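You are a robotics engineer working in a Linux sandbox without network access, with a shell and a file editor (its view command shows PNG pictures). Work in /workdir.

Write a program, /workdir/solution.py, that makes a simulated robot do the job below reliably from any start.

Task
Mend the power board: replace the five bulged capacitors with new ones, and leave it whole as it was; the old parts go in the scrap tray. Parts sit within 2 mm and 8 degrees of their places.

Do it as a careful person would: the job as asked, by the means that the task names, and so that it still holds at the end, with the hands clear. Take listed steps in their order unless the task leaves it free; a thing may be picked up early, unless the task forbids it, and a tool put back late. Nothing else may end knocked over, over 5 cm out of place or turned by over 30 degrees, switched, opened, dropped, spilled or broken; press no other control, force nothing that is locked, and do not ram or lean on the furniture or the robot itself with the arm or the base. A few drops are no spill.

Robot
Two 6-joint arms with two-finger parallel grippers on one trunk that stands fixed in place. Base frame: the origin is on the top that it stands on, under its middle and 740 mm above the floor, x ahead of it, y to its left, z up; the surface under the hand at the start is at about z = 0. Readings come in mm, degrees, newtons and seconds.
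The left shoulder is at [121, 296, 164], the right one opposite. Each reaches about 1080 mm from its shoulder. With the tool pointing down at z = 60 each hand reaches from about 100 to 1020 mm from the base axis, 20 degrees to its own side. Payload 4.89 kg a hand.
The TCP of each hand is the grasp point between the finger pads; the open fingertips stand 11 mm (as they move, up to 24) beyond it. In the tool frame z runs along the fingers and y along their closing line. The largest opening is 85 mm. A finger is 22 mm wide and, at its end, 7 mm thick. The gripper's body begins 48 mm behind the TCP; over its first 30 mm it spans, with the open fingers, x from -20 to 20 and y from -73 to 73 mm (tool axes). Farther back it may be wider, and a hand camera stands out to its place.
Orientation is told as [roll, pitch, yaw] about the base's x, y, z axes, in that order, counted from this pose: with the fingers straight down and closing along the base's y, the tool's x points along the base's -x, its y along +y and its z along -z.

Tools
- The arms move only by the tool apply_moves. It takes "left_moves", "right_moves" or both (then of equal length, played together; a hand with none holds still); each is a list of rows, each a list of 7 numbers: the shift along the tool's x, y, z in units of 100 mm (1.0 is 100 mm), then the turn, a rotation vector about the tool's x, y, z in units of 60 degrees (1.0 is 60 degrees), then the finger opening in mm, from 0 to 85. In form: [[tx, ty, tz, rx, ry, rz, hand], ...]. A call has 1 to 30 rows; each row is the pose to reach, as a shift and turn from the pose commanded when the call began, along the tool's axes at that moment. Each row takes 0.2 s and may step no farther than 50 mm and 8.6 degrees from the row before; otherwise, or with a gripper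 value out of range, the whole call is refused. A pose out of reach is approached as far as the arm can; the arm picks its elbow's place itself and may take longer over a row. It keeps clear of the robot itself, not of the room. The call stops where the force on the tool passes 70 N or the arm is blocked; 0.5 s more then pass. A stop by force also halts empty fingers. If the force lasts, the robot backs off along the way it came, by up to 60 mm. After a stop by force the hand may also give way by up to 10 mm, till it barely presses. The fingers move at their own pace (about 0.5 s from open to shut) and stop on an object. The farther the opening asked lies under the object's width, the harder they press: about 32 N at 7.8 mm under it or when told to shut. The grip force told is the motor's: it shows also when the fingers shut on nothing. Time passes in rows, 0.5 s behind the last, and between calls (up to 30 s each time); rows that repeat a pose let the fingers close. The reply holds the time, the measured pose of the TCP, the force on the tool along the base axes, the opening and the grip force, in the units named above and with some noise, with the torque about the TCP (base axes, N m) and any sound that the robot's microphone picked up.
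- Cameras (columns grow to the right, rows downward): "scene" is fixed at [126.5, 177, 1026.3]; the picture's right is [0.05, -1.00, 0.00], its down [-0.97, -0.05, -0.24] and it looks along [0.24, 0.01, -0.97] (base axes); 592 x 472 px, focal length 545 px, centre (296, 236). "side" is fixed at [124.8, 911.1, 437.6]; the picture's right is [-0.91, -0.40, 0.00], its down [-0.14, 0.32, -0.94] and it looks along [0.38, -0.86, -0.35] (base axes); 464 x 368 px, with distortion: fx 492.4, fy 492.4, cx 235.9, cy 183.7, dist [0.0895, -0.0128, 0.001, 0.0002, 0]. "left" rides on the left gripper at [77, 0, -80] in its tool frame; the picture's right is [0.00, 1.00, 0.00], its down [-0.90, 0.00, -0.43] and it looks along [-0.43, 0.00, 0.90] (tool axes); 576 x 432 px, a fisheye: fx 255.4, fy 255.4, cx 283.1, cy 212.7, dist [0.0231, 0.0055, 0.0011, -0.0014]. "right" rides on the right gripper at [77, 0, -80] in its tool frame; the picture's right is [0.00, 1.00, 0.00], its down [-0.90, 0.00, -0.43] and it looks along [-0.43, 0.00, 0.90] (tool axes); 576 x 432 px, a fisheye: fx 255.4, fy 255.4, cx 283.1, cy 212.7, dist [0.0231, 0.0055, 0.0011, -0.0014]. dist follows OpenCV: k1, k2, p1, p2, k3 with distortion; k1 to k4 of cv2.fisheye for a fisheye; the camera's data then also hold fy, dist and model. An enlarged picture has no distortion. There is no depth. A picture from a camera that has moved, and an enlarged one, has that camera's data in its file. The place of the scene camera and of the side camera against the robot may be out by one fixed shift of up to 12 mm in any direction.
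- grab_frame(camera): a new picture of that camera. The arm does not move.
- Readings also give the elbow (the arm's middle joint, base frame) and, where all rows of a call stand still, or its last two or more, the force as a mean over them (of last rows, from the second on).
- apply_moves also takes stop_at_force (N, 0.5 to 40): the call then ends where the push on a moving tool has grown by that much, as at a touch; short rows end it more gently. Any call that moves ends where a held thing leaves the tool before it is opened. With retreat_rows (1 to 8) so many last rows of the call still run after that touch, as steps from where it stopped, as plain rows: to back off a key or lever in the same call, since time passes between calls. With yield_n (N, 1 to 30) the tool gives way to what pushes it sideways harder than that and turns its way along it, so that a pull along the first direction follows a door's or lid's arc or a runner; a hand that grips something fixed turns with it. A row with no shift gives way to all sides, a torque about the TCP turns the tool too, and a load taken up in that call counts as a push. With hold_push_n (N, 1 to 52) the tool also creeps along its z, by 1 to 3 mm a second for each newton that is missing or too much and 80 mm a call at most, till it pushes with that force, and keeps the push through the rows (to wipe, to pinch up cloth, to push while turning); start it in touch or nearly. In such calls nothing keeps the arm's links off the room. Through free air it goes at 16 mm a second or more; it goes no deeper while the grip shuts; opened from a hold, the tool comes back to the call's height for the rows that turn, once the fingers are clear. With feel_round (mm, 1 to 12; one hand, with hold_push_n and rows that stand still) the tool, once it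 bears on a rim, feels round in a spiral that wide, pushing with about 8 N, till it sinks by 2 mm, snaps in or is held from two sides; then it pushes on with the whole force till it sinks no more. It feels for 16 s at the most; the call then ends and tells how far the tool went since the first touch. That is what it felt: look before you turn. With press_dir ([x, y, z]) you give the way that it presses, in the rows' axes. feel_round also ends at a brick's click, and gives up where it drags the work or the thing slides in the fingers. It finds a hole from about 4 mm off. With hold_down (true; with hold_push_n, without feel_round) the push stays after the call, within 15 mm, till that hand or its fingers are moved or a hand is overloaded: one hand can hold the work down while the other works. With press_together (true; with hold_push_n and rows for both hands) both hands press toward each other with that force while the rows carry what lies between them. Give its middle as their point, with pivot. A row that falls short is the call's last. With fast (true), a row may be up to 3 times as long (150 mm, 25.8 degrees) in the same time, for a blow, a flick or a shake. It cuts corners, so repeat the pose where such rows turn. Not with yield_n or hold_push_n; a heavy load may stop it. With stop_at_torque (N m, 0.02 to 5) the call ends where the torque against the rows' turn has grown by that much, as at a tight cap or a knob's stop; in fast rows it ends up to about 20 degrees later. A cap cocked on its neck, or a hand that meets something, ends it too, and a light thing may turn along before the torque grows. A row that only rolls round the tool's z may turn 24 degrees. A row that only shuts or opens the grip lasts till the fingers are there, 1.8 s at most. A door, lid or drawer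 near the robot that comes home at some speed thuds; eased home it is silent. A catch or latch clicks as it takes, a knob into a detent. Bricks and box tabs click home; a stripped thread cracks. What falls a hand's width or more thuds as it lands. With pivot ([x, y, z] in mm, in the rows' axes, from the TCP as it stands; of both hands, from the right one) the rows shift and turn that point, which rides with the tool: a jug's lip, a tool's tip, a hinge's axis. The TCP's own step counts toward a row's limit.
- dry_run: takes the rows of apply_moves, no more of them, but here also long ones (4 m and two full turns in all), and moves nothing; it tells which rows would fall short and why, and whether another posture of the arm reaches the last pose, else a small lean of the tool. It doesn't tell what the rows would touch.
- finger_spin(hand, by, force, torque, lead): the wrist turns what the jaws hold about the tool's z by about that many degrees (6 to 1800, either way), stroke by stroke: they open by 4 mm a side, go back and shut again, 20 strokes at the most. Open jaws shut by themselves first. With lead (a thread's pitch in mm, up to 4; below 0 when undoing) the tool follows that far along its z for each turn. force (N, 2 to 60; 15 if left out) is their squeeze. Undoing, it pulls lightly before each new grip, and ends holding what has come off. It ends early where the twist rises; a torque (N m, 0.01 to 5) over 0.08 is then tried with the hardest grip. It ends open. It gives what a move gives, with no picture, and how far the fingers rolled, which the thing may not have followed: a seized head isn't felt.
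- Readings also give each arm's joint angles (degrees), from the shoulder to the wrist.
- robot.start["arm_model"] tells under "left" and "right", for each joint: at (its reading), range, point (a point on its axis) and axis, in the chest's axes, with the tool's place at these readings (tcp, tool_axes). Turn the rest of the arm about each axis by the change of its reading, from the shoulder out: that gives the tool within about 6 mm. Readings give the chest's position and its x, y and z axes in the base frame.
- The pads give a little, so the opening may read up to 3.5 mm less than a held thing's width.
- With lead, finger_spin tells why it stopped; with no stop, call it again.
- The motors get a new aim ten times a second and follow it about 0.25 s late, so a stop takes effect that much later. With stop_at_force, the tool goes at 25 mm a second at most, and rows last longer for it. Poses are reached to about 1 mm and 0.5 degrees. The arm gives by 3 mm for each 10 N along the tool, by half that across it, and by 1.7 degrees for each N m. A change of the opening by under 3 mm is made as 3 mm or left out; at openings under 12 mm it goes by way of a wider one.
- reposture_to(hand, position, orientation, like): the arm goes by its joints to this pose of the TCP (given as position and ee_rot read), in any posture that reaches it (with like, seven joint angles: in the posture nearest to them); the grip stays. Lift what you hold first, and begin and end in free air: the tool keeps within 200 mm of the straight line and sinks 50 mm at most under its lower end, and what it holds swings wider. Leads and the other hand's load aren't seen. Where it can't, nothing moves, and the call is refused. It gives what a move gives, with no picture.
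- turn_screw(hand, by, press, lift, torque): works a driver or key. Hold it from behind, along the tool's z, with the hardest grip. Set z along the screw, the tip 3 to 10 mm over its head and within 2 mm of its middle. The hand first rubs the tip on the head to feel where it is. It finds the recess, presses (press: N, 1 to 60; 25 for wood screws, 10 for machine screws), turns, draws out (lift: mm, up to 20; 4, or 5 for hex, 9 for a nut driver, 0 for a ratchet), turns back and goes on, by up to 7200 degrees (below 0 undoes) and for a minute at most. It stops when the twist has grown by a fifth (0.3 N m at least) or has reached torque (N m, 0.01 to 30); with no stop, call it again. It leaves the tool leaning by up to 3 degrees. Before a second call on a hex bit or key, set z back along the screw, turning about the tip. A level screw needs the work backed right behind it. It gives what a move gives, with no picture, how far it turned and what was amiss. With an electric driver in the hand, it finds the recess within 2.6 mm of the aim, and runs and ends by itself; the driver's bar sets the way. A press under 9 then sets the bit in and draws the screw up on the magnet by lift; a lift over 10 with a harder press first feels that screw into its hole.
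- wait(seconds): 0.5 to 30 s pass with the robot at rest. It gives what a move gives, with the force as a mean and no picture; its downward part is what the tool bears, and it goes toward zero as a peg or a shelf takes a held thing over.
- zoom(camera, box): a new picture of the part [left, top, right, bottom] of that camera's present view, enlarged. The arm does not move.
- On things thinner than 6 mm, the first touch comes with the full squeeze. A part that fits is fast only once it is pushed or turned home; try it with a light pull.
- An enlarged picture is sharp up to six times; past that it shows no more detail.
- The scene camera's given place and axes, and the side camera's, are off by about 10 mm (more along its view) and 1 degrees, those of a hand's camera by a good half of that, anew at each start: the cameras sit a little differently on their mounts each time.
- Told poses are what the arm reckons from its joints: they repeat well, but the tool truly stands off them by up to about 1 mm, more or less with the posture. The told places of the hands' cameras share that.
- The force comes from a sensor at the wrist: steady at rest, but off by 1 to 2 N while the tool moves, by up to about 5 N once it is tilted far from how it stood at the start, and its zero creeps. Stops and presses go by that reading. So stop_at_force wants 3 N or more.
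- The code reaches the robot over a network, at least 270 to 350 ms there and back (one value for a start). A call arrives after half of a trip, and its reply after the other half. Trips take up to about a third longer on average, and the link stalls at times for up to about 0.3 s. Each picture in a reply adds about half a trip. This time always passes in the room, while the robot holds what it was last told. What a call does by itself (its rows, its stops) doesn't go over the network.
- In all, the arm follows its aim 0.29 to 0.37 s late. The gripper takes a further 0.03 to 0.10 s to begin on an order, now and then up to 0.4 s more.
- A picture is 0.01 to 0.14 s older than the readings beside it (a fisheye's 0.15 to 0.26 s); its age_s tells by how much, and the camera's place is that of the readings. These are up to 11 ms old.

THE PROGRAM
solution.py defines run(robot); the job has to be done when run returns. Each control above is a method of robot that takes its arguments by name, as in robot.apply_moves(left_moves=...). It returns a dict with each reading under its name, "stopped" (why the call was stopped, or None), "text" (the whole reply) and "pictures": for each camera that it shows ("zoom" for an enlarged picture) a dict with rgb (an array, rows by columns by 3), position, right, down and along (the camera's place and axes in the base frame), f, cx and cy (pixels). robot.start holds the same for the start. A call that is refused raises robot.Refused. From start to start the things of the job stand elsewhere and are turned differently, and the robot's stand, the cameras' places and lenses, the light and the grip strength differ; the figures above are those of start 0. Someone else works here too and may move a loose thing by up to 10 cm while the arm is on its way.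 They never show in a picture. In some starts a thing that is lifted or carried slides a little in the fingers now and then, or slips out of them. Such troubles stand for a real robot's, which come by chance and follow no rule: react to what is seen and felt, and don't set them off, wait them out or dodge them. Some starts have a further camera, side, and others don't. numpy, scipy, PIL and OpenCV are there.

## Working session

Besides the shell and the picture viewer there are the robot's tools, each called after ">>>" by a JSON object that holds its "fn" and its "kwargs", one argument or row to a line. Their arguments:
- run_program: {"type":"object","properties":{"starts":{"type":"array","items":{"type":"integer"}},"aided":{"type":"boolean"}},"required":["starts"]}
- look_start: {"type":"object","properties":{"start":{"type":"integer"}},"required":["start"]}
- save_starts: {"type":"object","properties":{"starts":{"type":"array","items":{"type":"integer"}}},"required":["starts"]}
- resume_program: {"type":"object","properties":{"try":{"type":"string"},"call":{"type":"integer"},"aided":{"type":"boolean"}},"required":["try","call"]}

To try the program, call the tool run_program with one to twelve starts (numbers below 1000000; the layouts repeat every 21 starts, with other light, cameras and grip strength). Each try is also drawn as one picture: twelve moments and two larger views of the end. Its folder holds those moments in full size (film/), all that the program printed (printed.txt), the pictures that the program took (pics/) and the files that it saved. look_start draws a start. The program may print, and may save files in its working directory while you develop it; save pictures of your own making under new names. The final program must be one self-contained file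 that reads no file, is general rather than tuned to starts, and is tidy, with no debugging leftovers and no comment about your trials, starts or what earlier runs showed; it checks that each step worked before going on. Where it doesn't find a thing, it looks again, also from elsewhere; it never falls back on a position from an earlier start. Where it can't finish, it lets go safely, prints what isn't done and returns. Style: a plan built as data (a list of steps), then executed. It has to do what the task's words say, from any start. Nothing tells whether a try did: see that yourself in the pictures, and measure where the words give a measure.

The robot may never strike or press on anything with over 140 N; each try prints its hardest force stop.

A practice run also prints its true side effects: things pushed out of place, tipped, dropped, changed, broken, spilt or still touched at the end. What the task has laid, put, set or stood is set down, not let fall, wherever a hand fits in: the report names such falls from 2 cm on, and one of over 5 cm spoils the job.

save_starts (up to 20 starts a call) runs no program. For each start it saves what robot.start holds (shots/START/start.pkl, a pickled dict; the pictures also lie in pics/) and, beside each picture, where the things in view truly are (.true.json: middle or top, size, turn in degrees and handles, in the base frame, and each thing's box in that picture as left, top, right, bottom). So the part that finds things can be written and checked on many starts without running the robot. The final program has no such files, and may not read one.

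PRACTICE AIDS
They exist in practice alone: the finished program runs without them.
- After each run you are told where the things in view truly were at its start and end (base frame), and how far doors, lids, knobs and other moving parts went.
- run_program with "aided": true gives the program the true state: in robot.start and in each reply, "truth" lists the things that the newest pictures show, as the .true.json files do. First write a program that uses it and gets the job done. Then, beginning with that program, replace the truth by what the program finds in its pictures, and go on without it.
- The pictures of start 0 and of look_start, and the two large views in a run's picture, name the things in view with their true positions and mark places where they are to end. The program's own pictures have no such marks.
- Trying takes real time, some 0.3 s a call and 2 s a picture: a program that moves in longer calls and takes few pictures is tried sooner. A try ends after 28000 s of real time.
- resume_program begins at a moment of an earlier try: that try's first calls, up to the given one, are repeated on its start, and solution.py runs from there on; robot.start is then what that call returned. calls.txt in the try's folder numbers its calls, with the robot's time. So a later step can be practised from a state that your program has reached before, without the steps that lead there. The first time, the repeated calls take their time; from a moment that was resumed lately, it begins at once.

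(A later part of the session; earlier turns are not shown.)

```bash
cd /workdir && wc -l src/* && cat w/final.sh w/build.sh w/stress.py && cat src/g_job.py
```

```text
  255 src/a_base.py
  223 src/b_arm.py
   80 src/c_view.py
  140 src/d_find.py
  248 src/e_parts.py
  228 src/f_bench.py
  511 src/g_job.py
 1685 total
#!/bin/sh
cd /workdir; cat src/*.py | grep -v -E '^\s*(DEBUG|DBG|LOG)' > solution.py; python3 -c "import solution"; wc -l solution.py
#!/bin/sh
cd /workdir; cat src/*.py w/dev.py $1 > solution.py; python3 -m pyflakes solution.py 2>/dev/null; python3 -c "import solution"

# ---- development only: lets go of a carried part at a random moment, once per step
_rng=[None]; _dropped=set(); _stepname=['']; _travel=Bench.travel; _att=Job.attempt
def _att2(self,name,*a):
    _stepname[0]=name; return _att(self,name,*a)
Job.attempt=_att2
def _travel2(self,way):
    arm=self.arm
    if _rng[0] is None: _rng[0]=np.random.default_rng(int(self.robot.start['pictures']['scene']['rgb'].sum())%100000)
    r=_rng[0]
    if way and arm.held and _stepname[0] not in _dropped and r.random()<(0.55 if arm.held.old else 0.5):
        _dropped.add(_stepname[0]); k=int(r.integers(0,len(way))); first=max(0,k-20)
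        if first: arm.play(way[:first])
        poses=(way+3*way[-1:])[first:k+3]; rows=arm.rows(poses)
        for row in rows['right_moves'][k-first:]: row[6]=float(arm.grip_width+14)
        DEBUG('DROP',arm.held.moved(way[k]))
        arm.reply=self.robot.apply_moves(**rows); arm.aim=arm.at=arm.read_pose(); arm.held=None
        arm.set_fingers(0,True)
        raise Trouble('dropped on purpose')
    return _travel(self,way)
Bench.travel=_travel2
def print(*a):
    DEBUG('PRINT',*a)
    if 'on purpose' not in str(a): builtins.print(*a)


# ---------------------------------------------------------------- grasps

# How far the hand may lean near the table: away from its camera (above 0) and toward it (below 0).
LEAN_AWAY, LEAN_TOWARD = 55.0, -35.0
FROM_ABOVE = pose(axes=TOOL_DOWN)
PINS_ENTERED = 2.0      # a part that stands less high over its seat has its pins well in the holes
# Where the pins try for a socket's holes, and for a holder's, one place after the other.
SOCKET_SEARCH = ((0, 0), (0, 0), (-1, 0), (1, 0), (0, 1), (0, -1), (-2, 0), (2, 0))
HOLDER_SEARCH = ((0, 0), (3, 0), (-3, 0), (0, -3), (0, 3), (3, -3), (-3, -3), (-3, 3), (3, 3), (6, 0), (-6, 0))


def side_grasps(part):
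    """Tool poses that grip the can across, with their lean against its axis and the length that the pads touch."""
    half, tip = part.size.length / 2, fingertip(2 * part.size.radius)
    leans = (-90, -70, -55, -45, LEAN_TOWARD, -20, 0, 20, 35, 45, LEAN_AWAY, 70, 90)
    end, roll, lean, bite, margin = combinations((0, 180), range(0, 360, 10), leans, (4, 6, 8, 11), (0.3, 0.55, 0.85))
    across, along = PAD_HALF_WIDTH * abs(heading(lean)[:, :2]).T
    tips = np.stack([np.where(lean < 0, -1, 1) * (across - bite), 0 * lean, along + (margin - 1) * half], -1)
    local = turn(UP, roll) @ pose(tips) @ turn(Y, lean) @ FROM_ABOVE @ pose(-tip * UP)
    axis = carry(inv(local), np.arange(0.5 - half, half)[:, None] * UP)
    touch = np.sum((abs(axis[..., 0]) < PAD_HALF_WIDTH) & (axis[..., 2] < tip), 1)
    level = frame(part.centre, part.axis, np.cross(UP, part.axis) + 1e-6 * part.at[:3, 1])
    return level @ turn(Y, end) @ local, lean + end, np.minimum(touch, 2.5 * bite)


def end_grasps(part):
    """Tool poses that grip a lying part from lid to pins."""
    tip = fingertip(part.size.length + PIN_LENGTH)
    flip, lean, bite, shift = combinations((0, 180), range(-30, 31, 15), (4, 7), (-4, 0, 4))
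    level = frame(part.centre - part.axis * PIN_LENGTH / 2, part.axis, np.cross(UP, part.axis) + 1e-6 * part.at[:3, 1])
    return (frame(place_of(level), level[:3, 0], part.axis) @ turn(Y, lean) @ turn(UP, flip)
            @ pose(np.stack([shift, 0 * shift, bite - tip], -1)))


def top_grasps(part, rolls):
    """Tool poses that grip the part from its top, its stripe by these angles off the camera, and a cost for each."""
    depth, roll = combinations((20, 17, 14), rolls)
    height = part.size.length / 2 - depth + fingertip(2 * part.size.radius)
    return part.at @ turn(UP, 180 + roll) @ pose(height[:, None] * UP) @ FROM_ABOVE, (20 - depth) / 1.5 + abs(roll) / 4


def backed_off(T, by):
    """The pose moved upward in the plane of the finger pads."""
    y = T[..., :3, 1]
    return pose(by * unit(UP - y * y[..., 2:])) @ T


def raised(T, by):
    return pose(by * UP) @ T


def shortfall(values, wanted):
    return np.maximum(wanted - values, 0)


# ---------------------------------------------------------------- the job

class Job(Bench):
    """The handling: each step works from what is known, so it can be tried again after trouble."""

    HOVER = 32.0

    def __init__(self, robot):
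        super().__init__(robot)
        self.failed_grasps, self.failed_spots, self.used_spots = [], [], []
        self.snapped = False    # whether the part being fitted was heard to snap in
        self.unloaded = 0.0     # the upward force read with the empty hand over the last part that it took
        self.lost = 0           # how many old parts the last count found nowhere

    def grasp_options(self, part):
        """Rows of (cost, pose, width, opening) for taking the part, the best for what comes next first."""
        poses, lean, touch = side_grasps(part)
        cost = 1.2 * shortfall(touch, 20) + np.where(touch < 9, np.inf, 0)
        if part.old:
            cost += shortfall(abs(wrap(2 * lean) / 2), np.where(wrap(2 * lean) > 0, LEAN_AWAY, -LEAN_TOWARD)) / 2
        else:
            cost += 25 + np.where((lean < LEAN_TOWARD) | (lean > LEAN_AWAY), 30, np.maximum(lean / 10, -lean / 5))
        kinds = [(poses, cost, 2 * part.size.radius)]
        if abs(part.tilt - 90) < 20:
            kinds.append((end_grasps(part), 65, part.size.length + PIN_LENGTH))
        if not part.old:
            kinds.append((*top_grasps(part, (0, -12, 12, -24, 24)), 2 * part.size.radius))
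        if part.stuck:
            kinds = [(*top_grasps(part, (-90, 90)), 2 * part.size.radius)]
        hard, loose, cloth = ([solid for solid in solids if solid.distance(part.centre) < 70]
                              for solids in (self.hard(part), self.bodies(self.loose, part), self.cloth))
        options = []
        for (poses, cost, width), gap in product(kinds, (6.0, 2.5)):
            opening, slant, canted = width + 2 * gap, between(poses[:, :3, 2], -UP), abs(poses[:, 2, 1])
            cost = cost + 6 - gap + slant / 20 + shortfall(35, slant) / 4 + 15 * canted + self.arm.effort(poses) / 5
            for failed in self.failed_grasps:
                cost += 12 * (norm(untwist(inv(failed) @ poses), axis=1) < 15)
            keep = cheapest(np.where((slant < 60) & (canted < 0.6) & self.arm.reaches(poses), cost, np.inf), 2500)
            poses, cost = poses[keep], cost[keep]
            room = np.minimum(Arm.finger_room(poses, opening, hard), Arm.finger_room(poses, width, hard))
            nudge = np.minimum(*(Arm.finger_room(backed_off(poses, by), opening, loose) for by in (0, 8)))
            cost += np.where((room < 0.8) | (nudge < -5), np.inf, 4 * shortfall(room, 3) + 6 * shortfall(nudge, 2.5))
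            cost += 2 * shortfall(Arm.finger_room(poses, opening, cloth), 3)
            keep = cheapest(cost, 700)
            poses, cost = poses[keep], cost[keep]
            if len(keep):
                room = self.arm.body_room(poses, opening, self.hard(part) + loose)
                cost += np.where(room < 1.5, np.inf, shortfall(room, 8))
                options += [(cost[k], poses[k], width, opening) for k in cheapest(cost, 40)]
        return sorted(options, key=lambda option: option[0])

    def take(self, parts):
        """Grips whichever of the parts is the easiest; each comes with an extra cost."""
        arm, refused = self.arm, []
        options = [(cost + extra, part, *rest) for part, extra in parts for cost, *rest in self.grasp_options(part)]
        for cost, part, grasp, width, opening in sorted(options, key=lambda option: option[0]):
            if all(norm(untwist(inv(other) @ grasp)) > 15 for other in refused):
                arm.opening = opening
                way = self.way_to(backed_off(grasp, self.HOVER))
                if way and arm.allows(way + [grasp]):
                    break
                refused.append(grasp)
        else:
            raise OutOfReach("no part can be gripped where it lies")
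        DEBUG("take", part, "cost", cost, "opening", opening, "slant", between(grasp[:3, 2], -UP), "lean", between(grasp[:3, 2], -part.axis), "roll", grasp[2, 1], "refused", len(refused))
        self.travel(way)
        self.loose = [other for other in self.loose if other is not part]
        seen, self.unloaded = self.confirm(part), arm.read("force")[2]
        grasp = pose((seen.centre - part.centre) * (1, 1, 0)) @ grasp
        over = backed_off(grasp, self.HOVER - 5)
        if arm.play(arm.line(arm.aim, over) + arm.line(over, grasp, 5), stop_at_force=7):
            if norm(place_of(arm.at - grasp)) > 4:
                self.failed_grasps.append(grasp)
                raise Trouble("the fingers met something on their way down")
            arm.play([backed_off(arm.aim, 1)])
        arm.set_fingers(0)
        DEBUG("grip", arm.read("gripper_width"), width, arm.read("gripper_force"), arm.read("force"))
        if not width - 4 - PIN_LENGTH * (width > part.size.length) < arm.read("gripper_width") < width + 2:
            self.failed_grasps.append(grasp)
            arm.set_fingers(opening)
            raise Trouble("the fingers did not close on the part")
        held = seen.moved(inv(arm.at))
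        if width < part.size.length:        # the pads centre the can and square it up
            held.at = frame(held.centre * (1, 0, 1), held.axis * (1, 0, 1), held.at[:3, 1])
        arm.held, arm.grip_width = held, width

    def confirm(self, part):
        """The part as a picture from here shows it, if it still is where it is thought to be."""
        view = self.arm.snap(part.centre, 42)
        seen = follow(part, view, pose(part.centre), (2, 2, 0.4, 1.5, 1.5, 4))
        sight_lines = np.linspace(carry(part.at, edges(part, view)[0]), view.position, 30)[1:]
        unhidden = np.mean(distance(self.solids(part), sight_lines).min(0) > 0)
        DEBUG("confirm", seen, seen.centre - part.centre, between(seen.axis, part.axis), unhidden)
        moved = norm(seen.centre - part.centre) > 5 or between(seen.axis, part.axis) > 12
        if moved or seen.score < max(0.6 * unhidden, 0.3):
            raise Trouble("a part is not where it was")
        return seen

    def measure_held(self):
        """Finds how the part sits in the fingers. Returns the picture, or None if the part cannot be made out."""
        arm = self.arm
        part = arm.held.moved(arm.at)
        view = arm.snap(part.centre, 38)
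        view.of_grip = True
        held = find_in_grip(part, view, arm.at).moved(inv(arm.at))
        DEBUG("held", held, held.centre - arm.held.centre, between(held.axis, arm.held.axis), DBG[:2])
        if held.score < 0.6:
            return None
        arm.held = held
        return view

    def lift(self, by=HOVER):
        way = self.arm.line(self.arm.aim, backed_off(self.arm.aim, by), 12)
        self.arm.play(way + 2 * way[-1:])

    def draw_up(self, most):
        """Draws the gripped part up with at most this force, and tells whether it came; if not, it is let back down."""
        arm, start = self.arm, self.arm.aim
        way = arm.line(start, raised(start, 14), 2)
        stuck = arm.play(way + 3 * way[-1:], False, stop_at_force=most) or arm.read("force")[2] < self.unloaded - 5
        DEBUG("draw", bool(stuck), arm.read("force")[2] - self.unloaded)
        if stuck:
            arm.play(arm.line(arm.aim, start, 2), False)
        return not stuck

    def work_loose(self):
        """Takes a part that sticks fast anew, along the line of its pins, and rocks it slowly over its foot's edges."""
        arm, part = self.arm, self.let_go()
        self.take([(replace(part, stuck=True), 0)])
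        start, solids, arm.held.stuck = arm.aim, self.hard(part), False
        for side in (1, -1):
            edge = part.at @ pose((side * part.size.radius, 0, -part.size.length / 2))
            way = edge @ turn(Y, side * np.arange(34)) @ inv(edge) @ start
            room = np.minimum(arm.body_room(way, arm.grip_width, solids), arm.finger_room(way, arm.grip_width, solids))
            way = way[np.logical_and.accumulate(arm.reaches(way) & (room > 0.5))]
            arm.play(way, False)
            if self.draw_up(10):
                return
            arm.play(way[::-1], False)
        self.let_go()
        raise Trouble("the part sticks fast")

    def let_go(self):
        """Opens the fingers a little and lifts them clear; returns the part as it was left."""
        arm = self.arm
        part, arm.held = arm.held.moved(arm.at), None
        arm.set_fingers(arm.grip_width + 10)
        self.lift()
        return part

    def set_down(self, places, cost, clear, shifts=((0, 0),)):
        """Puts the held part at the best of these poses, well clear of other things; returns it as it was let go."""
        arm, held = self.arm, self.arm.held
        poses, opening = places @ inv(held.at), arm.grip_width + 10
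        hull = carry(poses, held.hull())
        hull[..., 2] = np.maximum(hull[..., 2], hull[..., 2].min(1, keepdims=True) + 12)
        solids, loose = self.solids(), self.bodies(self.loose, None)
        space = np.minimum(distance(solids, hull) / 12, distance(loose, hull, False) / clear).min(1)
        cost = cost + 30 * shortfall(space, 1) + arm.effort(poses) / 4 + norm(place_of(poses - arm.aim), axis=1) / 80
        cost += sum(40 * (norm(place_of(places) - spot, axis=1) < 35) for spot in self.failed_spots)
        keep = cheapest(np.where(arm.reaches(poses) & (space > 0.1), cost, np.inf), 1500)
        poses, cost = poses[keep], cost[keep]
        body, fingers = arm.body_room(poses, opening, solids), arm.finger_room(poses, opening, solids)
        cost += np.where((body < 2) | (fingers < 0.5), np.inf, 1.5 * shortfall(body, 10) + 2 * shortfall(fingers, 5))
        for k in cheapest(cost, 12):
            way = self.way_to(raised(poses[k], 22))
            if way and arm.allows(way + [poses[k]]):
                break
        else:
            raise OutOfReach("there is no room to set the part down")
        DEBUG("set_down", held.moved(poses[k]), "cost", cost[k], "body", body[k], "fingers", fingers[k], "slant", between(poses[k][:3, 2], -UP))
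        self.travel(way)
        self.measure_held()
        planned, now = held.moved(poses[k]), arm.held.moved(poses[k])
        righting = turn(np.cross(now.axis, planned.axis), between(now.axis, planned.axis))
        goal = pose(planned.centre) @ righting @ pose(-now.centre) @ poses[k]
        if min(arm.body_room(goal, opening, solids), arm.finger_room(goal, opening, solids)) < -1:
            raise Trouble("the part has shifted in the fingers")
        down = PIN_LENGTH / 2       # it is down below this height, or a pin's length lower than at another try
        for shift in shifts:
            aim = pose(carry(frame(0 * UP, UP, goal[:3, 1]), (*shift, 0))) @ goal
            arm.play(arm.line(arm.aim, raised(aim, 9), 8))
            arm.play(arm.line(arm.aim, raised(aim, -1.5), 1.5), False, stop_at_force=4)
            DEBUG("down", place_of(arm.at - goal), arm.read("force"))
            height = (arm.at - goal)[2, 3]
            if height < down:
                return self.let_go()
            down = max(down, height - PIN_LENGTH + 1.5)
        self.failed_spots.append(planned.centre)
        raise Trouble("the part met something on its way down")

    def lying_poses(self, spots, tilts):
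        """Poses of the held part over the spots, as low as the level jaws allow, and how far off flat each is."""
        held, pads = self.arm.held, finger_balls(self.arm.grip_width)[:, :3]
        slants = np.arange(LEAN_TOWARD, LEAN_AWAY + 1, 1.0)
        off_flat = abs(between(carry(turn(Y, slants) @ FROM_ABOVE, [held.axis])[:, 0], UP) - 90)
        best = slants[np.argmin(off_flat + abs(slants) / 5)]
        index, yaw, share = combinations(range(len(spots)), range(0, 360, 30), tilts)
        turns = turn(UP, yaw) @ turn(Y, best * share) @ FROM_ABOVE @ pose(axes=held.at[:3, :3])
        can, tips = (carry(turns @ inv(held.at), points)[..., 2].min(1) for points in (held.hull(), pads))
        lowest = np.minimum(can, tips - 1.2)[:, None]
        return pose(spots[index.astype(int)] - lowest * UP) @ turns, abs(between(turns[:, :3, 2], UP) - 90)

    def lay_in_tray(self):
        self.find_tray()
        view = self.look(carry(self.tray, (0, 0, TRAY_FLOOR)), 600, 200)
        if not self.note_tray(view, self.tray, 130):
            self.tray = None
            raise Trouble("the tray is not where it was")
        floor = carry(self.tray, grid(10 - TRAY[0] / 2, TRAY[0] / 2 - 10, 10 - TRAY[1] / 2, TRAY[1] / 2 - 10, 22, 2))
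        covered = ndimage.binary_opening(view.sample(floor, view.colours["red"]) < 0.5, iterations=2)
        self.fixed["scrap"] = [Heap(floor, covered, TRAY_FLOOR + 2 * LARGE.radius)]
        DEBUG("tray", untwist(inv(self.board) @ self.tray), covered.sum() * 4)
        spots = np.vstack([patch(-36, 36, -60, 60, TRAY_FLOOR, 12), patch(-12, 12, -36, 36, TRAY_FLOOR + 20, 12)])
        places, off_flat = self.lying_poses(carry(self.tray, spots), (1, 0.7, 0.35))
        off_middle = place_of(places) - carry(self.tray, (0, 0, TRAY_FLOOR))      # the corners are filled first
        self.set_down(places, off_flat / 2 - norm(off_middle[:, :2], axis=1) / 4 + 2.5 * off_middle[:, 2], 12)

    def lay_aside(self):
        """Lays the held part down where the hand can lean over its top to take it again."""
        arm = self.arm
        spots = np.vstack([patch(-290, -150, -110, 110, MAT_TOP, 20), patch(-240, 60, -200, -170, 0, 30)])
        places, off_flat = self.lying_poses(carry(self.mat, spots), (1,))
        level = turn(UP, 180 + bearing(places[:, :3, 2]))
        again = pose(place_of(places)) @ level @ turn(Y, LEAN_TOWARD) @ FROM_ABOVE @ pose(-22 * UP)
        cost = off_flat + 2 * shortfall(arm.body_room(again, arm.grip_width + 12, self.solids()), 12)
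        cost += shortfall(arm.joints(raised(again, self.HOVER))[:, 2], 45)
        cost = np.where(arm.reaches(again) & arm.reaches(raised(again, self.HOVER)), cost, 90)
        cost += sum(6 * (norm(place_of(places) - spot, axis=1) < 30) for spot in self.used_spots)
        part = self.set_down(places, cost, 30)
        self.used_spots.append(part.centre)
        return part

    def stand_on_holder(self):
        holders, scores = map(np.array, zip(*self.holders))
        index, yaw = combinations(range(len(holders)), range(0, 360, 15)).astype(int)
        places = holders[index] @ pose((HOLDER_TOP + self.arm.held.size.length / 2) * UP) @ turn(UP, yaw)
        return self.set_down(places, 60 * (1 - scores[index]), 25, HOLDER_SEARCH)

    def put_down(self):
        """Frees the hand: an old part goes in the tray, a new one on a holder if the grip allows."""
        held = self.arm.held
        if held.old:
            return self.lay_in_tray()
        lean, part = np.degrees(np.arctan2(held.axis[0], -held.axis[2])), None
        if abs(held.axis[1]) < 0.3 and LEAN_TOWARD - 5 < lean < LEAN_AWAY + 7:
            with suppress(OutOfReach):
                part = self.stand_on_holder()
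        self.loose.append(self.confirm(part or self.lay_aside()))

    def take_out(self, socket):
        """Pulls the old part out of the socket and lays it in the tray."""
        arm = self.arm
        if socket not in self.is_old:
            return self.lay_in_tray() if arm.held else self.gather_old_parts()
        self.take([(self.seat(socket, True), 0)])
        del self.is_old[socket]
        if not self.draw_up(35):
            self.is_old[socket] = True
            self.let_go()
            raise Trouble("the old part does not come out")
        self.lift(12)
        self.lay_in_tray()

    def gather_old_parts(self):
        """Looks for all the old parts that are out, and brings those that are not in the tray there."""
        if self.arm.held:
            self.put_down()
        self.loose = [part for part in self.loose if not part.old]
        self.find_loose(True)
        self.lost = max(self.missing(True), 0)
        self.loose = [part for part in self.loose if not (part.old and self.in_tray(part))]
        while strays := [(part, 0) for part in self.loose if part.old]:
            self.take(strays)
            self.lift()
            self.lay_in_tray()

    def find_new_parts(self):
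        self.find_loose(False)

    def take_new_part(self, size):
        """Takes a new part of this size, or first one that lies on the board or in its way."""
        self.find_new_parts()
        right = [part for part in self.loose if not part.old and part.size == size]
        if not right:
            raise Trouble(f"no {size.name} new part is in sight")
        blocking = [part for part in self.loose if part not in right and part.tilt > 10
                    and any(norm(part.centre - other.centre) < 50 for other in right)]
        self.take([(part, 0) for part in right] + [(part, 20) for part in blocking]
                  + [(part, -100) for part in self.loose if self.on_board(part)])
        if not self.draw_up(11):
            self.work_loose()
        self.lift(18)

    def fit(self, socket):
        """Brings a new part into the grip from above, by way of a holder, and presses it into the socket."""
        for _ in range(8):
            if socket in self.is_old:
                return self.check_seat(socket)
            if not self.arm.held:
                self.take_new_part(socket.size)
            held = self.arm.held
            if not held.old and held.size == socket.size and held.tilt > 168 and between(held.at[:3, 0], X) < 32:
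                self.press_in(socket)
            else:
                self.put_down()
        raise Trouble("the part does not come to stand")

    @staticmethod
    def sight_socket(seat, view, reach, covers=()):
        """The part as it is to sit, moved to where the picture shows the footprint of its socket."""
        foot, half = seat.at @ pose(-UP * seat.size.length / 2), seat.size.radius + 6
        middle, fit = match(view, foot, footprint(seat.size), (half, half), reach, covers)
        DEBUG("socket", middle - place_of(foot), fit)
        if not 0.6 < fit <= 1:
            raise Trouble("the socket is not where it was, or not empty")
        return seat.moved(pose(middle - place_of(foot)))

    def line_up(self, seat, height, shift=(0, 0)):
        """Brings the held part in line with its seat, this high over it."""
        arm = self.arm
        hover = seat.at @ pose((*shift, height)) @ inv(arm.held.at)
        if arm.play(arm.line(arm.aim, hover, 5) + 2 * [hover], stop_at_force=6):
            raise Obstructed("something lies beside the socket")
        DEBUG("hover", shift, untwist(inv(seat.at) @ arm.at @ arm.held.at))

    def measure_stripe(self):
        """Finds how the part and its stripe sit in the fingers. Returns the picture and what covers the board in it."""
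        arm, view = self.arm, self.measure_held()
        part = arm.held.moved(arm.at)
        if not (view and shows_stripe(part, view)):
            raise Trouble("the part and its stripe cannot be made out in the fingers")
        return view, (part.hull(2.5), carry(arm.at, finger_balls(arm.grip_width)[:, :3] * (1.2, 1.1, 1)))

    def press_in(self, socket):
        """Lines the part up with its footprint, pushes the pins into their holes and then presses on the lid."""
        arm, seat, self.snapped = self.arm, self.seat(socket), False
        self.travel(self.way_to(raised(seat.at @ inv(arm.held.at), 2 * socket.size.radius + 42)))
        seat = self.sight_socket(seat, arm.snap(seat.centre - UP * socket.size.length / 2, socket.size.radius + 18), 6)
        self.measure_stripe()
        self.line_up(seat, PIN_LENGTH + 7)
        for shift in SOCKET_SEARCH:
            view, covers = self.measure_stripe()
            seat = self.sight_socket(seat, view, 3, covers)
            self.line_up(seat, PIN_LENGTH + 2, shift)
            if self.push(seat.at @ inv(arm.held.at), 25) < PINS_ENTERED or self.snapped:
                break
            self.lift(13)
        else:
            raise Trouble("the pins did not find their holes")
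        part = self.let_go()
        if not self.snapped:
            self.confirm(part)
        self.push_home(seat.centre + UP * socket.size.length / 2)
        self.is_old[socket] = False

    def push(self, goal, force):
        """Pushes down with this force, and listens for the snap. Returns how far the hand stays above the goal."""
        arm = self.arm
        arm.play([arm.aim] * 20, hold_push_n=force, press_dir=(-arm.aim[2, :3]).tolist())
        self.snapped = (self.snapped or "snap" in arm.heard) and "pop" not in arm.heard
        DEBUG("press", force, untwist(inv(goal) @ arm.at), arm.heard, arm.read("force"))
        return (arm.at - goal)[2, 3]

    def push_home(self, lid):
        """Presses on the part's lid with the shut fingers."""
        arm = self.arm
        touching = pose(lid + UP * fingertip(0), arm.aim[:3, :3])
        arm.play(arm.line(arm.aim, raised(touching, 12), 15))
        arm.set_fingers(0)
        arm.play([raised(touching, 4)] * 2)
        proud = self.push(touching, 30)
        self.lift()
        arm.set_fingers(40)
        if proud > (1.8 if self.snapped else 0.8):
            raise Trouble("the part did not snap in")

    def check_seat(self, socket):
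        """Looks whether the new part sits in the socket; if not, it counts as loose again."""
        seat = self.seat(socket)
        view = self.look(seat.centre, 42, 170, bearing(seat.at[:3, 0]), 15)
        seen = follow(seat, view, pose(seat.centre), (2, 2, 0.4, 1.5, 1.5, 4))
        off = untwist(inv(seat.at) @ seen.at)
        DEBUG("seat", socket.name, seen, off, shows_stripe(seen, view))
        if seen.score < 0.6 or norm(off[:3]) > 4 or norm(off[3:]) > 10:
            del self.is_old[socket]
            raise Trouble("the new part does not sit in its socket")

    def withdraw(self):
        self.travel(self.way_to(pose(self.hub + 250 * UP, TOOL_DOWN)))

    def survey_again(self):
        """Frees the hand, forgets where things stand and looks at everything anew."""
        if self.arm.held:
            with suppress(Trouble):
                self.put_down()
            self.lift()
        self.find_board()
        self.find_holders()
        if self.arm.held:
            self.put_down()
        self.loose = []
        self.find_new_parts()

    def attempt(self, name, step, *arguments):
        """Runs a step till it works, and tells whether it did. An obstruction or two failures call for a new survey."""
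        doubt = 0
        for failures in range(TRIES):
            try:
                if failures and self.arm.aim[2, 3] < 90:
                    self.lift()
                if doubt >= 2 and self.holders:
                    doubt = 0
                    self.survey_again()
                DEBUG("STEP", name)
                step(self, *arguments)
                return True
            except (Trouble, self.robot.Refused) as trouble:
                print(f"{name}: {trouble}")
                doubt += 2 if isinstance(trouble, Obstructed) else 1
        return False

    def give_up(self):
        if self.arm.held:
            self.put_down()
        self.withdraw()


TRIES = 12
PLAN = [
    ("make room", Job.make_room),
    ("find the board", Job.find_board),
    ("find the tray", Job.find_tray),
    ("find the holders", Job.find_holders),
    ("find the new parts", Job.find_new_parts),
    *[(f"put the old {socket.name} in the tray", Job.take_out, socket) for socket in reversed(SOCKETS)],
    ("count the old parts in the tray", Job.gather_old_parts),
    *[(f"fit a new {socket.name}", Job.fit, socket) for socket in SOCKETS],
    *[(f"check the new {socket.name} once more", Job.fit, socket) for socket in SOCKETS[:-1]],
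    ("withdraw", Job.withdraw),
]


def run(robot):
    job = Job(robot)
    for done, step in enumerate(PLAN):
        if not job.attempt(*step):
            job.attempt("let go", Job.give_up)
            print("Not done:", "; ".join(name for name, *_ in PLAN[done:]))
            return
    if job.lost:
        print(f"Not done: the new parts are in, but {job.lost} of the old ones cannot be found anywhere.")
    else:
        print("All five capacitors are replaced, and the old ones lie in the tray.")
```

```bash
cd /workdir && cat src/a_base.py src/b_arm.py
```

```text
"""Replace the five bulged capacitors of a power board.

One hand does the work with its own camera while the other arm waits aside. The old parts are
pulled and laid in the tray. Each new part is stood on a holder of the mat, taken again from
above, measured in the fingers, turned stripe to white mark and pressed in till it snaps.
Lengths are in mm and angles in degrees; a pose is a 4 x 4 matrix in the base frame.
"""
from contextlib import suppress
from dataclasses import dataclass, replace
from functools import cached_property
from itertools import product

import cv2
import numpy as np
from numpy.linalg import inv, norm
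from scipy import ndimage
from scipy.optimize import least_squares
from scipy.spatial.transform import Rotation


# ---------------------------------------------------------------- the kit

@dataclass(frozen=True)
class Size:
    name: str
    radius: float
    length: float


@dataclass(frozen=True)
class Socket:
    name: str
    x: float
    y: float
    size: Size
    stripe: float       # the bearing of its white mark


LARGE, SMALL = Size("large", 15.0, 40.0), Size("small", 11.0, 30.0)
PIN_LENGTH, PIN_SPAN = 5.5, 10.0

# The board's frame: origin on the table under its middle, x away from the transformer.
SOCKETS = (Socket("C1", -22, 32, LARGE, 180), Socket("C2", -22, -28, LARGE, 180), Socket("C3", 38, 40, SMALL, -90),
           Socket("C4", 38, -8, SMALL, -90), Socket("C5", 84, -38, SMALL, -90))
PCB_TOP = 18.0
BOARD_PLATE = (240, 148)
BOARD_BOXES = (((-120, -74, 0), (120, 74, 8)), ((-114, -68, 0), (114, 68, PCB_TOP)),
               ((-100, -22, 0), (-70, 50, 70)), ((-109, -6, 0), (-61, 34, 63)),      # transformer
               ((82, 10, 0), (108, 58, 50)), ((-103, -54, 0), (-73, -42, 30)),       # heat sink, terminal
               ((3, -62, 0), (46, -42, 21.5)), ((78, -11, 0), (91, -1, 21.5)))       # resistors
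MAT, MAT_TOP = (640, 280), 4.0
HOLDER_SIDE, HOLDER_TOP = 38.0, 11.0
TRAY, TRAY_FLOOR, TRAY_RIM = (140, 190), 8.0, 29.0
LEAFLET_WIDTH, LEAFLET_LENGTH, LEAFLET_SLOPE = 420.0, 306.0, 60.0


class Trouble(Exception):
    """A step did not work out as planned; it may be tried again."""


class OutOfReach(Trouble):
    """The arm has no clear way to where it is needed."""


class Obstructed(Trouble):
    """Something stands where nothing was thought to be."""


# ---------------------------------------------------------------- geometry

X, Y, UP = np.eye(3)
TOOL_DOWN = np.diag([-1.0, 1.0, -1.0])


def unit(v):
    v = np.asarray(v, float)
    return v / (norm(v, axis=-1, keepdims=True) + 1e-12)


def dot(a, b):
    return np.sum(a * b, axis=-1)


def wrap(degrees):
    return (degrees + 180) % 360 - 180


def heading(degrees):
    a = np.radians(degrees)
    return np.stack([np.cos(a), np.sin(a), 0 * a], -1)


def bearing(v):
    return np.degrees(np.arctan2(v[..., 1], v[..., 0]))


def between(a, b):
    return np.degrees(np.arccos(np.clip(dot(unit(a), unit(b)), -1, 1)))


def pose(position=(0, 0, 0), axes=np.eye(3)):
    position = np.asarray(position, float)
    T = np.zeros(np.broadcast_shapes(position.shape[:-1], axes.shape[:-2]) + (4, 4))
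    T[..., :3, :3], T[..., :3, 3], T[..., 3, 3] = axes, position, 1
    return T


def turned(rotvec):
    """The pose that turns by a rotation vector in degrees (or by each of many)."""
    rotvec = np.radians(rotvec)
    axes = Rotation.from_rotvec(rotvec.reshape(-1, 3)).as_matrix()
    return pose(axes=axes.reshape(rotvec.shape[:-1] + (3, 3)))


def turn(axis, degrees):
    return turned(unit(axis) * np.asarray(degrees, float)[..., None])


def twist(six):
    six = np.asarray(six, float)
    return pose(six[..., :3]) @ turned(six[..., 3:])


def untwist(T):
    rotvec = Rotation.from_matrix(T[..., :3, :3]).as_rotvec()
    return np.concatenate([T[..., :3, 3], np.degrees(rotvec)], -1)


def frame(position, z, near_y):
    """The pose with this z axis whose y axis is nearest to near_y."""
    z = unit(z)
    x = unit(np.cross(near_y, z))
    return pose(position, np.stack(np.broadcast_arrays(x, np.cross(z, x), z), -1))


def flat(x, y, yaw, z=0.0):
    return pose((x, y, z)) @ turn(UP, yaw)


def place_of(T):
    return T[..., :3, 3]


def carry(T, points):
    """Points given in the frame T, in its parent frame. Many poses give a set of points each."""
    points = np.asarray(points, float) @ np.swapaxes(T[..., :3, :3], -1, -2)
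    return points + (place_of(T) if T.ndim == 2 else place_of(T)[..., None, :])


def grid(x0, x1, y0, y1, z, step):
    x, y = np.meshgrid(np.arange(x0, x1 + step / 2, step), np.arange(y0, y1 + step / 2, step))
    return np.stack([x, y, np.full(x.shape, z)], -1)


def combinations(*values):
    return np.array(list(product(*values)), float).T


# ---------------------------------------------------------------- solids

class Box:
    def __init__(self, at, low, high):
        low, high = np.array(low, float), np.array(high, float)
        at = at @ pose((low + high) / 2)
        self.centre, self.inward, self.half = place_of(at), inv(at), (high - low) / 2

    def outside(self, local):
        return np.abs(local) - self.half

    def distance(self, points):
        out = self.outside(carry(self.inward, points))
        return norm(np.maximum(out, 0), axis=-1) + np.minimum(out.max(-1), 0)


class Cylinder(Box):
    def __init__(self, at, radius, low, high):
        super().__init__(at, (-radius, -radius, low), (radius, radius, high))

    def outside(self, local):
        return np.stack([np.hypot(local[..., 0], local[..., 1]), np.abs(local[..., 2])], -1) - self.half[1:]


def slab(at, size, top):
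    return Box(at, (-size[0] / 2, -size[1] / 2, -10), (size[0] / 2, size[1] / 2, top))


class Heap:
    """Something shapeless that covers some points of a level grid, up to a height."""

    def __init__(self, points, covered, top):
        steps = np.array([points[1, 0], points[0, 1]]) - points[0, 0]
        self.corner, self.step, self.axes, self.top = points[0, 0], norm(steps[0]), unit(steps), top
        self.gap = ndimage.distance_transform_edt(~covered) if covered.any() else np.full(covered.shape, np.inf)

    def distance(self, points):
        cell = np.nan_to_num(points - self.corner) @ self.axes.T / self.step
        nearest = np.clip(cell, 0, np.array(self.gap.shape) - 1)
        row, column = np.moveaxis(nearest.round().astype(int), -1, 0)
        aside = np.hypot(self.gap[row, column], norm(cell - nearest, axis=-1))
        return np.hypot(aside * self.step, np.maximum(points[..., 2] - self.top, 0))


def distance(solids, points, table=True):
    """From each point to the nearest of the solids or the table."""
    nearest = points[..., 2] + (0 if table else np.inf)
    for solid in solids:
        nearest = np.minimum(nearest, solid.distance(points))
    return nearest


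@dataclass(eq=False)
class Part:
    """A capacitor. Its frame: origin in the can's middle, z toward its top, x toward the stripe."""
    size: Size
    old: bool
    at: np.ndarray
    score: float = 0.0
    stuck: bool = False

    @property
    def colour(self):
        return "old" if self.old else "new"

    @property
    def centre(self):
        return place_of(self.at)

    @property
    def axis(self):
        return self.at[:3, 2]

    @property
    def tilt(self):
        return between(self.axis, UP)

    @property
    def lowest(self):
        """The lowest point of the can."""
        downhill = unit(self.axis * self.axis[2] - UP)
        return self.centre - np.sign(self.axis[2]) * self.axis * self.size.length / 2 + downhill * self.size.radius

    def moved(self, T):
        return replace(self, at=T @ self.at)

    def solids(self):
        half = self.size.length / 2
        return [Cylinder(self.at, self.size.radius, -half, half),
                Cylinder(self.at, PIN_SPAN / 2 + 1, -half - PIN_LENGTH, 0)]

    def hull(self, margin=0.0):
        """Points that outline the part, the can widened by a margin."""
        ring, half = heading(np.arange(0, 360, 30)), self.size.length / 2
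        rings = [ring * (self.size.radius + margin) + UP * z for z in (-half, 0, half)]
        return carry(self.at, np.vstack(rings + [ring[::3] * PIN_SPAN / 2 - UP * (half + PIN_LENGTH)]))


# ---------------------------------------------------------------- the arm

PAD_HALF_WIDTH, OPEN = 11.0, 85.0
FREE_STEP, LADEN_STEP = 45.0, 12.0      # per row; a part is carried slowly, so that it would not roll far if it fell


def fingertip(opening):
    """How far the fingertips stand beyond the TCP; they swing on links of 57.5 mm."""
    return np.sqrt(57.5 ** 2 - (opening / 2 - 5.7) ** 2) - 33


def finger_balls(opening):
    """Balls (x, y, z, radius) in the tool frame that outline both finger pads."""
    tip = fingertip(opening)
    return np.array([(x, side * (opening / 2 + y), tip - back, 0.5)
                     for side in (-1, 1) for x in (-10.5, -5, 0, 5, 10.5) for y in (0.5, 7)
                     for back in ((0.5, 5, 11, 18, 27, 37) if abs(x) != 5 else (0.5,))])


def hand_balls(opening):
    """The same for the fingers' links, the gripper's body and its camera."""
    tip, half = fingertip(opening), opening / 2
    balls = []
    for side, x in product((-1, 1), (-1, 1)):
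        balls += [(3 * x, side * (half + 8), tip - 20, 5), (4 * x, side * (half + 10), tip - 30, 7),
                  (8 * x, side * (half + 8), tip - 45, 9), (4 * x, side * (half + 24), tip - 50, 9),
                  (4 * x, side * (half / 2 + 44), tip - 72, 11), (10 * x, side * (half / 2 + 10), tip - 70, 12),
                  (4 * x, side * 60, -78, 12), (6 * x, side * 22, -68, 18)]
    for side in (-1, 1):
        balls += [(81, side * 13, -92, 21), (-44, side * 12, -98, 16), (-44, side * 12, -118, 16)]
    balls += [(55, 0, -108, 14)] + [(0, 0, z, 43) for z in (-108, -135, -165, -200)]
    return np.array(balls, float)


class Arm:
    """Kinematics and motion of one arm. It keeps track of the pose that was last commanded."""

    def __init__(self, robot, name):
        self.robot, self.name, self.side = robot, name, 1 if name == "right" else -1
        model = robot.start["arm_model"][name]
        points, lift_axis = np.array(model["point"]), np.array(model["axis"][1])
        self.base = points[0] + robot.start["chest position"]
        self.upper = norm(np.cross(points[3] - points[2], lift_axis))
        self.fore = norm(np.cross(points[4] - points[3], lift_axis))
        self.offset = abs((points[6] - points[0]) @ lift_axis)
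        self.wrist = abs((points[6] - points[5]) @ model["axis"][5])
        self.hand = abs((model["tcp"] - points[5]) @ model["axis"][6])
        limits = np.delete(np.array(model["range"], float), 2, 0) + (4, -4)
        limits[2, 0], limits[4] = 16, (22, 158)     # clear of the stretched and the folded-wrist postures
        self.limits = limits
        self.reply = robot.start
        self.at = self.aim = self.read_pose()
        self.opening = OPEN
        self.lens = robot.start["pictures"][name]
        self.told_mount = inv(self.at) @ camera_pose(self.lens)
        self.mount_error = np.zeros(6)
        self.held = None        # the part in the fingers, in the tool frame
        self.grip_width, self.heard = 0.0, ""

    def read(self, what):
        return self.reply[f"{self.name}_{what}"]

    def read_pose(self):
        axes = Rotation.from_euler("xyz", self.read("ee_rot"), degrees=True).as_matrix()
        return pose(self.read("position"), axes @ TOOL_DOWN)

    @property
    def mount(self):
        return self.told_mount @ twist(self.mount_error)

    def solve(self, T):
        """Joint angles (NaN out of reach) for tool poses, and balls that outline the arm there."""
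        z = T[..., :3, 2]
        last = place_of(T) - self.hand * z
        out = last - self.base
        with np.errstate(invalid="ignore"):
            swing = bearing(out) - np.degrees(np.arcsin(self.side * self.offset / norm(out[..., :2], axis=-1)))
            ahead, across = heading(swing), heading(swing + 90)
            link = unit(np.cross(z, across))
            wrist = last - self.wrist * link
            far, high = dot(wrist - self.base, ahead), (wrist - self.base)[..., 2]
            bend = np.arccos((far ** 2 + high ** 2 - self.upper ** 2 - self.fore ** 2) / (2 * self.upper * self.fore))
            lift = np.arctan2(far, high) - np.arctan2(self.fore * np.sin(bend), self.upper + self.fore * np.cos(bend))
            joints = np.degrees(np.stack([
                self.side * np.radians(wrap(swing)), lift, bend,
                lift + bend - np.arctan2(-link[..., 2], dot(link, ahead)), np.arccos(self.side * dot(z, across)),
                self.side * np.arctan2(dot(link, T[..., :3, 1]), -dot(link, T[..., :3, 0]))], -1))
        inward = self.side * self.offset * across
        elbow = self.base + self.upper * (np.sin(lift)[..., None] * ahead + np.cos(lift)[..., None] * UP)
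        balls = [(last, 50), (last - 30 * z, 50), ((last + wrist) / 2, 48), (wrist - 30 * link, 50)]
        balls += [(wrist - k * inward, 50) for k in (0, 0.4, 0.8, 1.2)]
        balls += [(elbow + k * (wrist - inward - elbow), 52) for k in np.linspace(0, 0.88, 8)]
        balls += [(self.base + inward + k * (elbow - self.base), 72) for k in np.linspace(0, 1, 6)]
        return joints, np.stack([centre for centre, _ in balls], -2), np.array([radius for _, radius in balls])

    def joints(self, T):
        return self.solve(T)[0]

    def reaches(self, T):
        joints = self.joints(T)
        return np.all((joints > self.limits[:, 0]) & (joints < self.limits[:, 1]), -1)

    def effort(self, T, start=None):
        """About how many rows it takes to get to each pose, with a surcharge for a stretched arm."""
        joints = self.joints(T)
        change = np.abs(joints - self.joints(self.aim if start is None else start))
        return norm(change[..., 3:], axis=-1) / 8 + np.maximum(0, 35 - joints[..., 2]) / 3

    def body_room(self, T, opening, solids):
        """The least gap between the solids and the hand (without its pads) or arm, at each pose."""
        hand = hand_balls(opening)
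        _, centres, radii = self.solve(T)
        centres = np.concatenate([carry(T, hand[:, :3]), centres], -2)
        return (distance(solids, centres) - np.concatenate([hand[:, 3], radii + 10])).min(-1)

    @staticmethod
    def finger_room(T, opening, solids):
        balls = finger_balls(opening)
        return (distance(solids, carry(T, balls[:, :3])) - balls[:, 3]).min(-1)

    def room(self, T, solids):
        """The least gap round the whole arm as it is now, with what it holds."""
        opening = self.grip_width if self.held else self.opening
        room = np.minimum(self.body_room(T, opening, solids), self.finger_room(T, opening, solids))
        if self.held:
            room = np.minimum(room, distance(solids, carry(T, self.held.hull())).min(-1))
        return np.where(self.reaches(T), room, -np.inf)

    def line(self, start, end, step=FREE_STEP):
        """Poses, a row apart, on the straight way; the last joint turns the way its range allows."""
        roll = self.joints(np.stack([start, end]))[:, 5]
        count = max(1, int(np.ceil(norm(place_of(end) - place_of(start)) / step)))
        while count < 200:
            share = np.linspace(0, 1, count + 1)
            mixed = start + share[:, None, None] * (end - start)
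            poses = frame(place_of(mixed), mixed[:, :3, 2], Y)
            missing = self.side * (roll[0] + share * (roll[1] - roll[0]) - self.joints(poses)[:, 5])
            if np.isnan(missing).any():
                break
            poses = poses @ turn(UP, missing)
            widest = norm(untwist(inv(poses[:-1]) @ poses[1:])[:, 3:], axis=1).max()
            if widest <= 8.2:
                return list(poses[1:])
            count = int(np.ceil(count * widest / 8.2))
        raise OutOfReach("no straight way between two poses")

    def route(self, end, solids, hub):
        """The lowest clear way to a pose: straight, over the top, or by way of the hub; else None."""
        start, step = self.aim, LADEN_STEP if self.held else FREE_STEP
        needed = min(12.0, self.room(np.stack([start, end]), solids).min() - 1)
        top = max(start[2, 3], end[2, 3])
        ways = [[]] + [[pose(UP * (top + lift - T[2, 3])) @ T for T in (start, end)] for lift in (0, 25, 50, 90, 140)]
        for height in (130, 200, 280):
            over = pose((*hub[:2], height), TOOL_DOWN)
            rolls = self.joints(np.stack([start, end, over]))[:, 5]
            via = [over @ turn(UP, self.side * (roll - rolls[2])) for roll in np.nan_to_num(rolls[:2])]
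            ways += [via, [pose(UP * 50) @ start, *via, pose(UP * 50) @ end]]
        for via in ways:
            stops = [start, *via, end]
            try:
                legs = [self.line(a, b, step) for a, b in zip(stops, stops[1:]) if not np.allclose(a, b, atol=1e-3)]
                fine = np.array([T for a, b in zip(stops, stops[1:]) for T in self.line(a, b, 8)])
            except OutOfReach:
                continue
            if self.room(fine, solids).min() >= max(needed, -5):
                return [T for leg in legs for T in leg + leg[-1:]] or [end]
        return None

    def rows(self, poses):
        steps = untwist(inv(self.aim) @ np.array(poses))
        for before, rotvec in zip(steps[:-1, 3:], steps[1:, 3:]):       # a turn may go on past 180 degrees
            if norm(rotvec - before) > 180:
                rotvec -= 360 * unit(rotvec)
        steps /= (100, 100, 100, 60, 60, 60)
        return {f"{self.name}_moves": [[*map(float, step), float(self.opening)] for step in steps]}

    def allows(self, poses):
        """Whether the robot itself finds these poses in reach, one after the other."""
        try:
            return "short" not in self.robot.dry_run(**self.rows(poses[::-1][::len(poses) // 30 + 1][::-1]))["text"]
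        except self.robot.Refused:
            return False

    def play(self, poses, free=True, **options):
        """Run through the poses. Returns why the arm stopped early, or None."""
        poses, self.heard = list(poses), ""
        for first in range(0, len(poses), 30):
            chunk = poses[first:first + 30]
            self.reply = self.robot.apply_moves(**self.rows(chunk), **options)
            self.heard += " ".join(line for line in self.reply["text"].splitlines() if "heard" in line)
            self.aim, self.at = chunk[-1], self.read_pose()
            lag = untwist(inv(self.aim) @ self.at)
            if self.reply["stopped"] or "hold_push_n" in options or (free and norm(lag[:3]) > 2.5):
                self.aim = self.at
            elif free:
                self.aim = self.aim @ twist(0.12 * lag)
            if self.held and self.read("gripper_width") < 2 * self.held.size.radius - 8:
                self.held = None
                raise Trouble("the part slipped out of the fingers")
            if self.reply["stopped"]:
                return self.reply["stopped"]
        return None

    def set_fingers(self, opening, free=False):
        self.opening = opening
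        self.play([self.aim] * 2, free)

    def snap(self, target=None, radius=None):
        """A picture by the hand's camera: whole, or enlarged to show a ball round the target.

        Its pose is reckoned from the arm's readings, so that what is seen and what is commanded agree."""
        if target is None:
            picture = self.robot.grab_frame(camera=self.name)["pictures"][self.name]
        else:
            eye = View(self.lens, self.at @ self.told_mount, self.mount_error)
            height, width = self.lens["rgb"].shape[:2]
            half = np.clip(self.lens["f"] * np.arctan(radius / norm(target - eye.position)), 44, height / 2)
            u, v = np.clip(eye.project(target), half, (width - half, height - half))
            box = [int(round(edge)) for edge in (u - half, v - half, u + half, v + half)]
            picture = self.robot.zoom(camera=self.name, box=box)["pictures"]["zoom"]
        return View(picture, self.at @ self.told_mount, self.mount_error)
```

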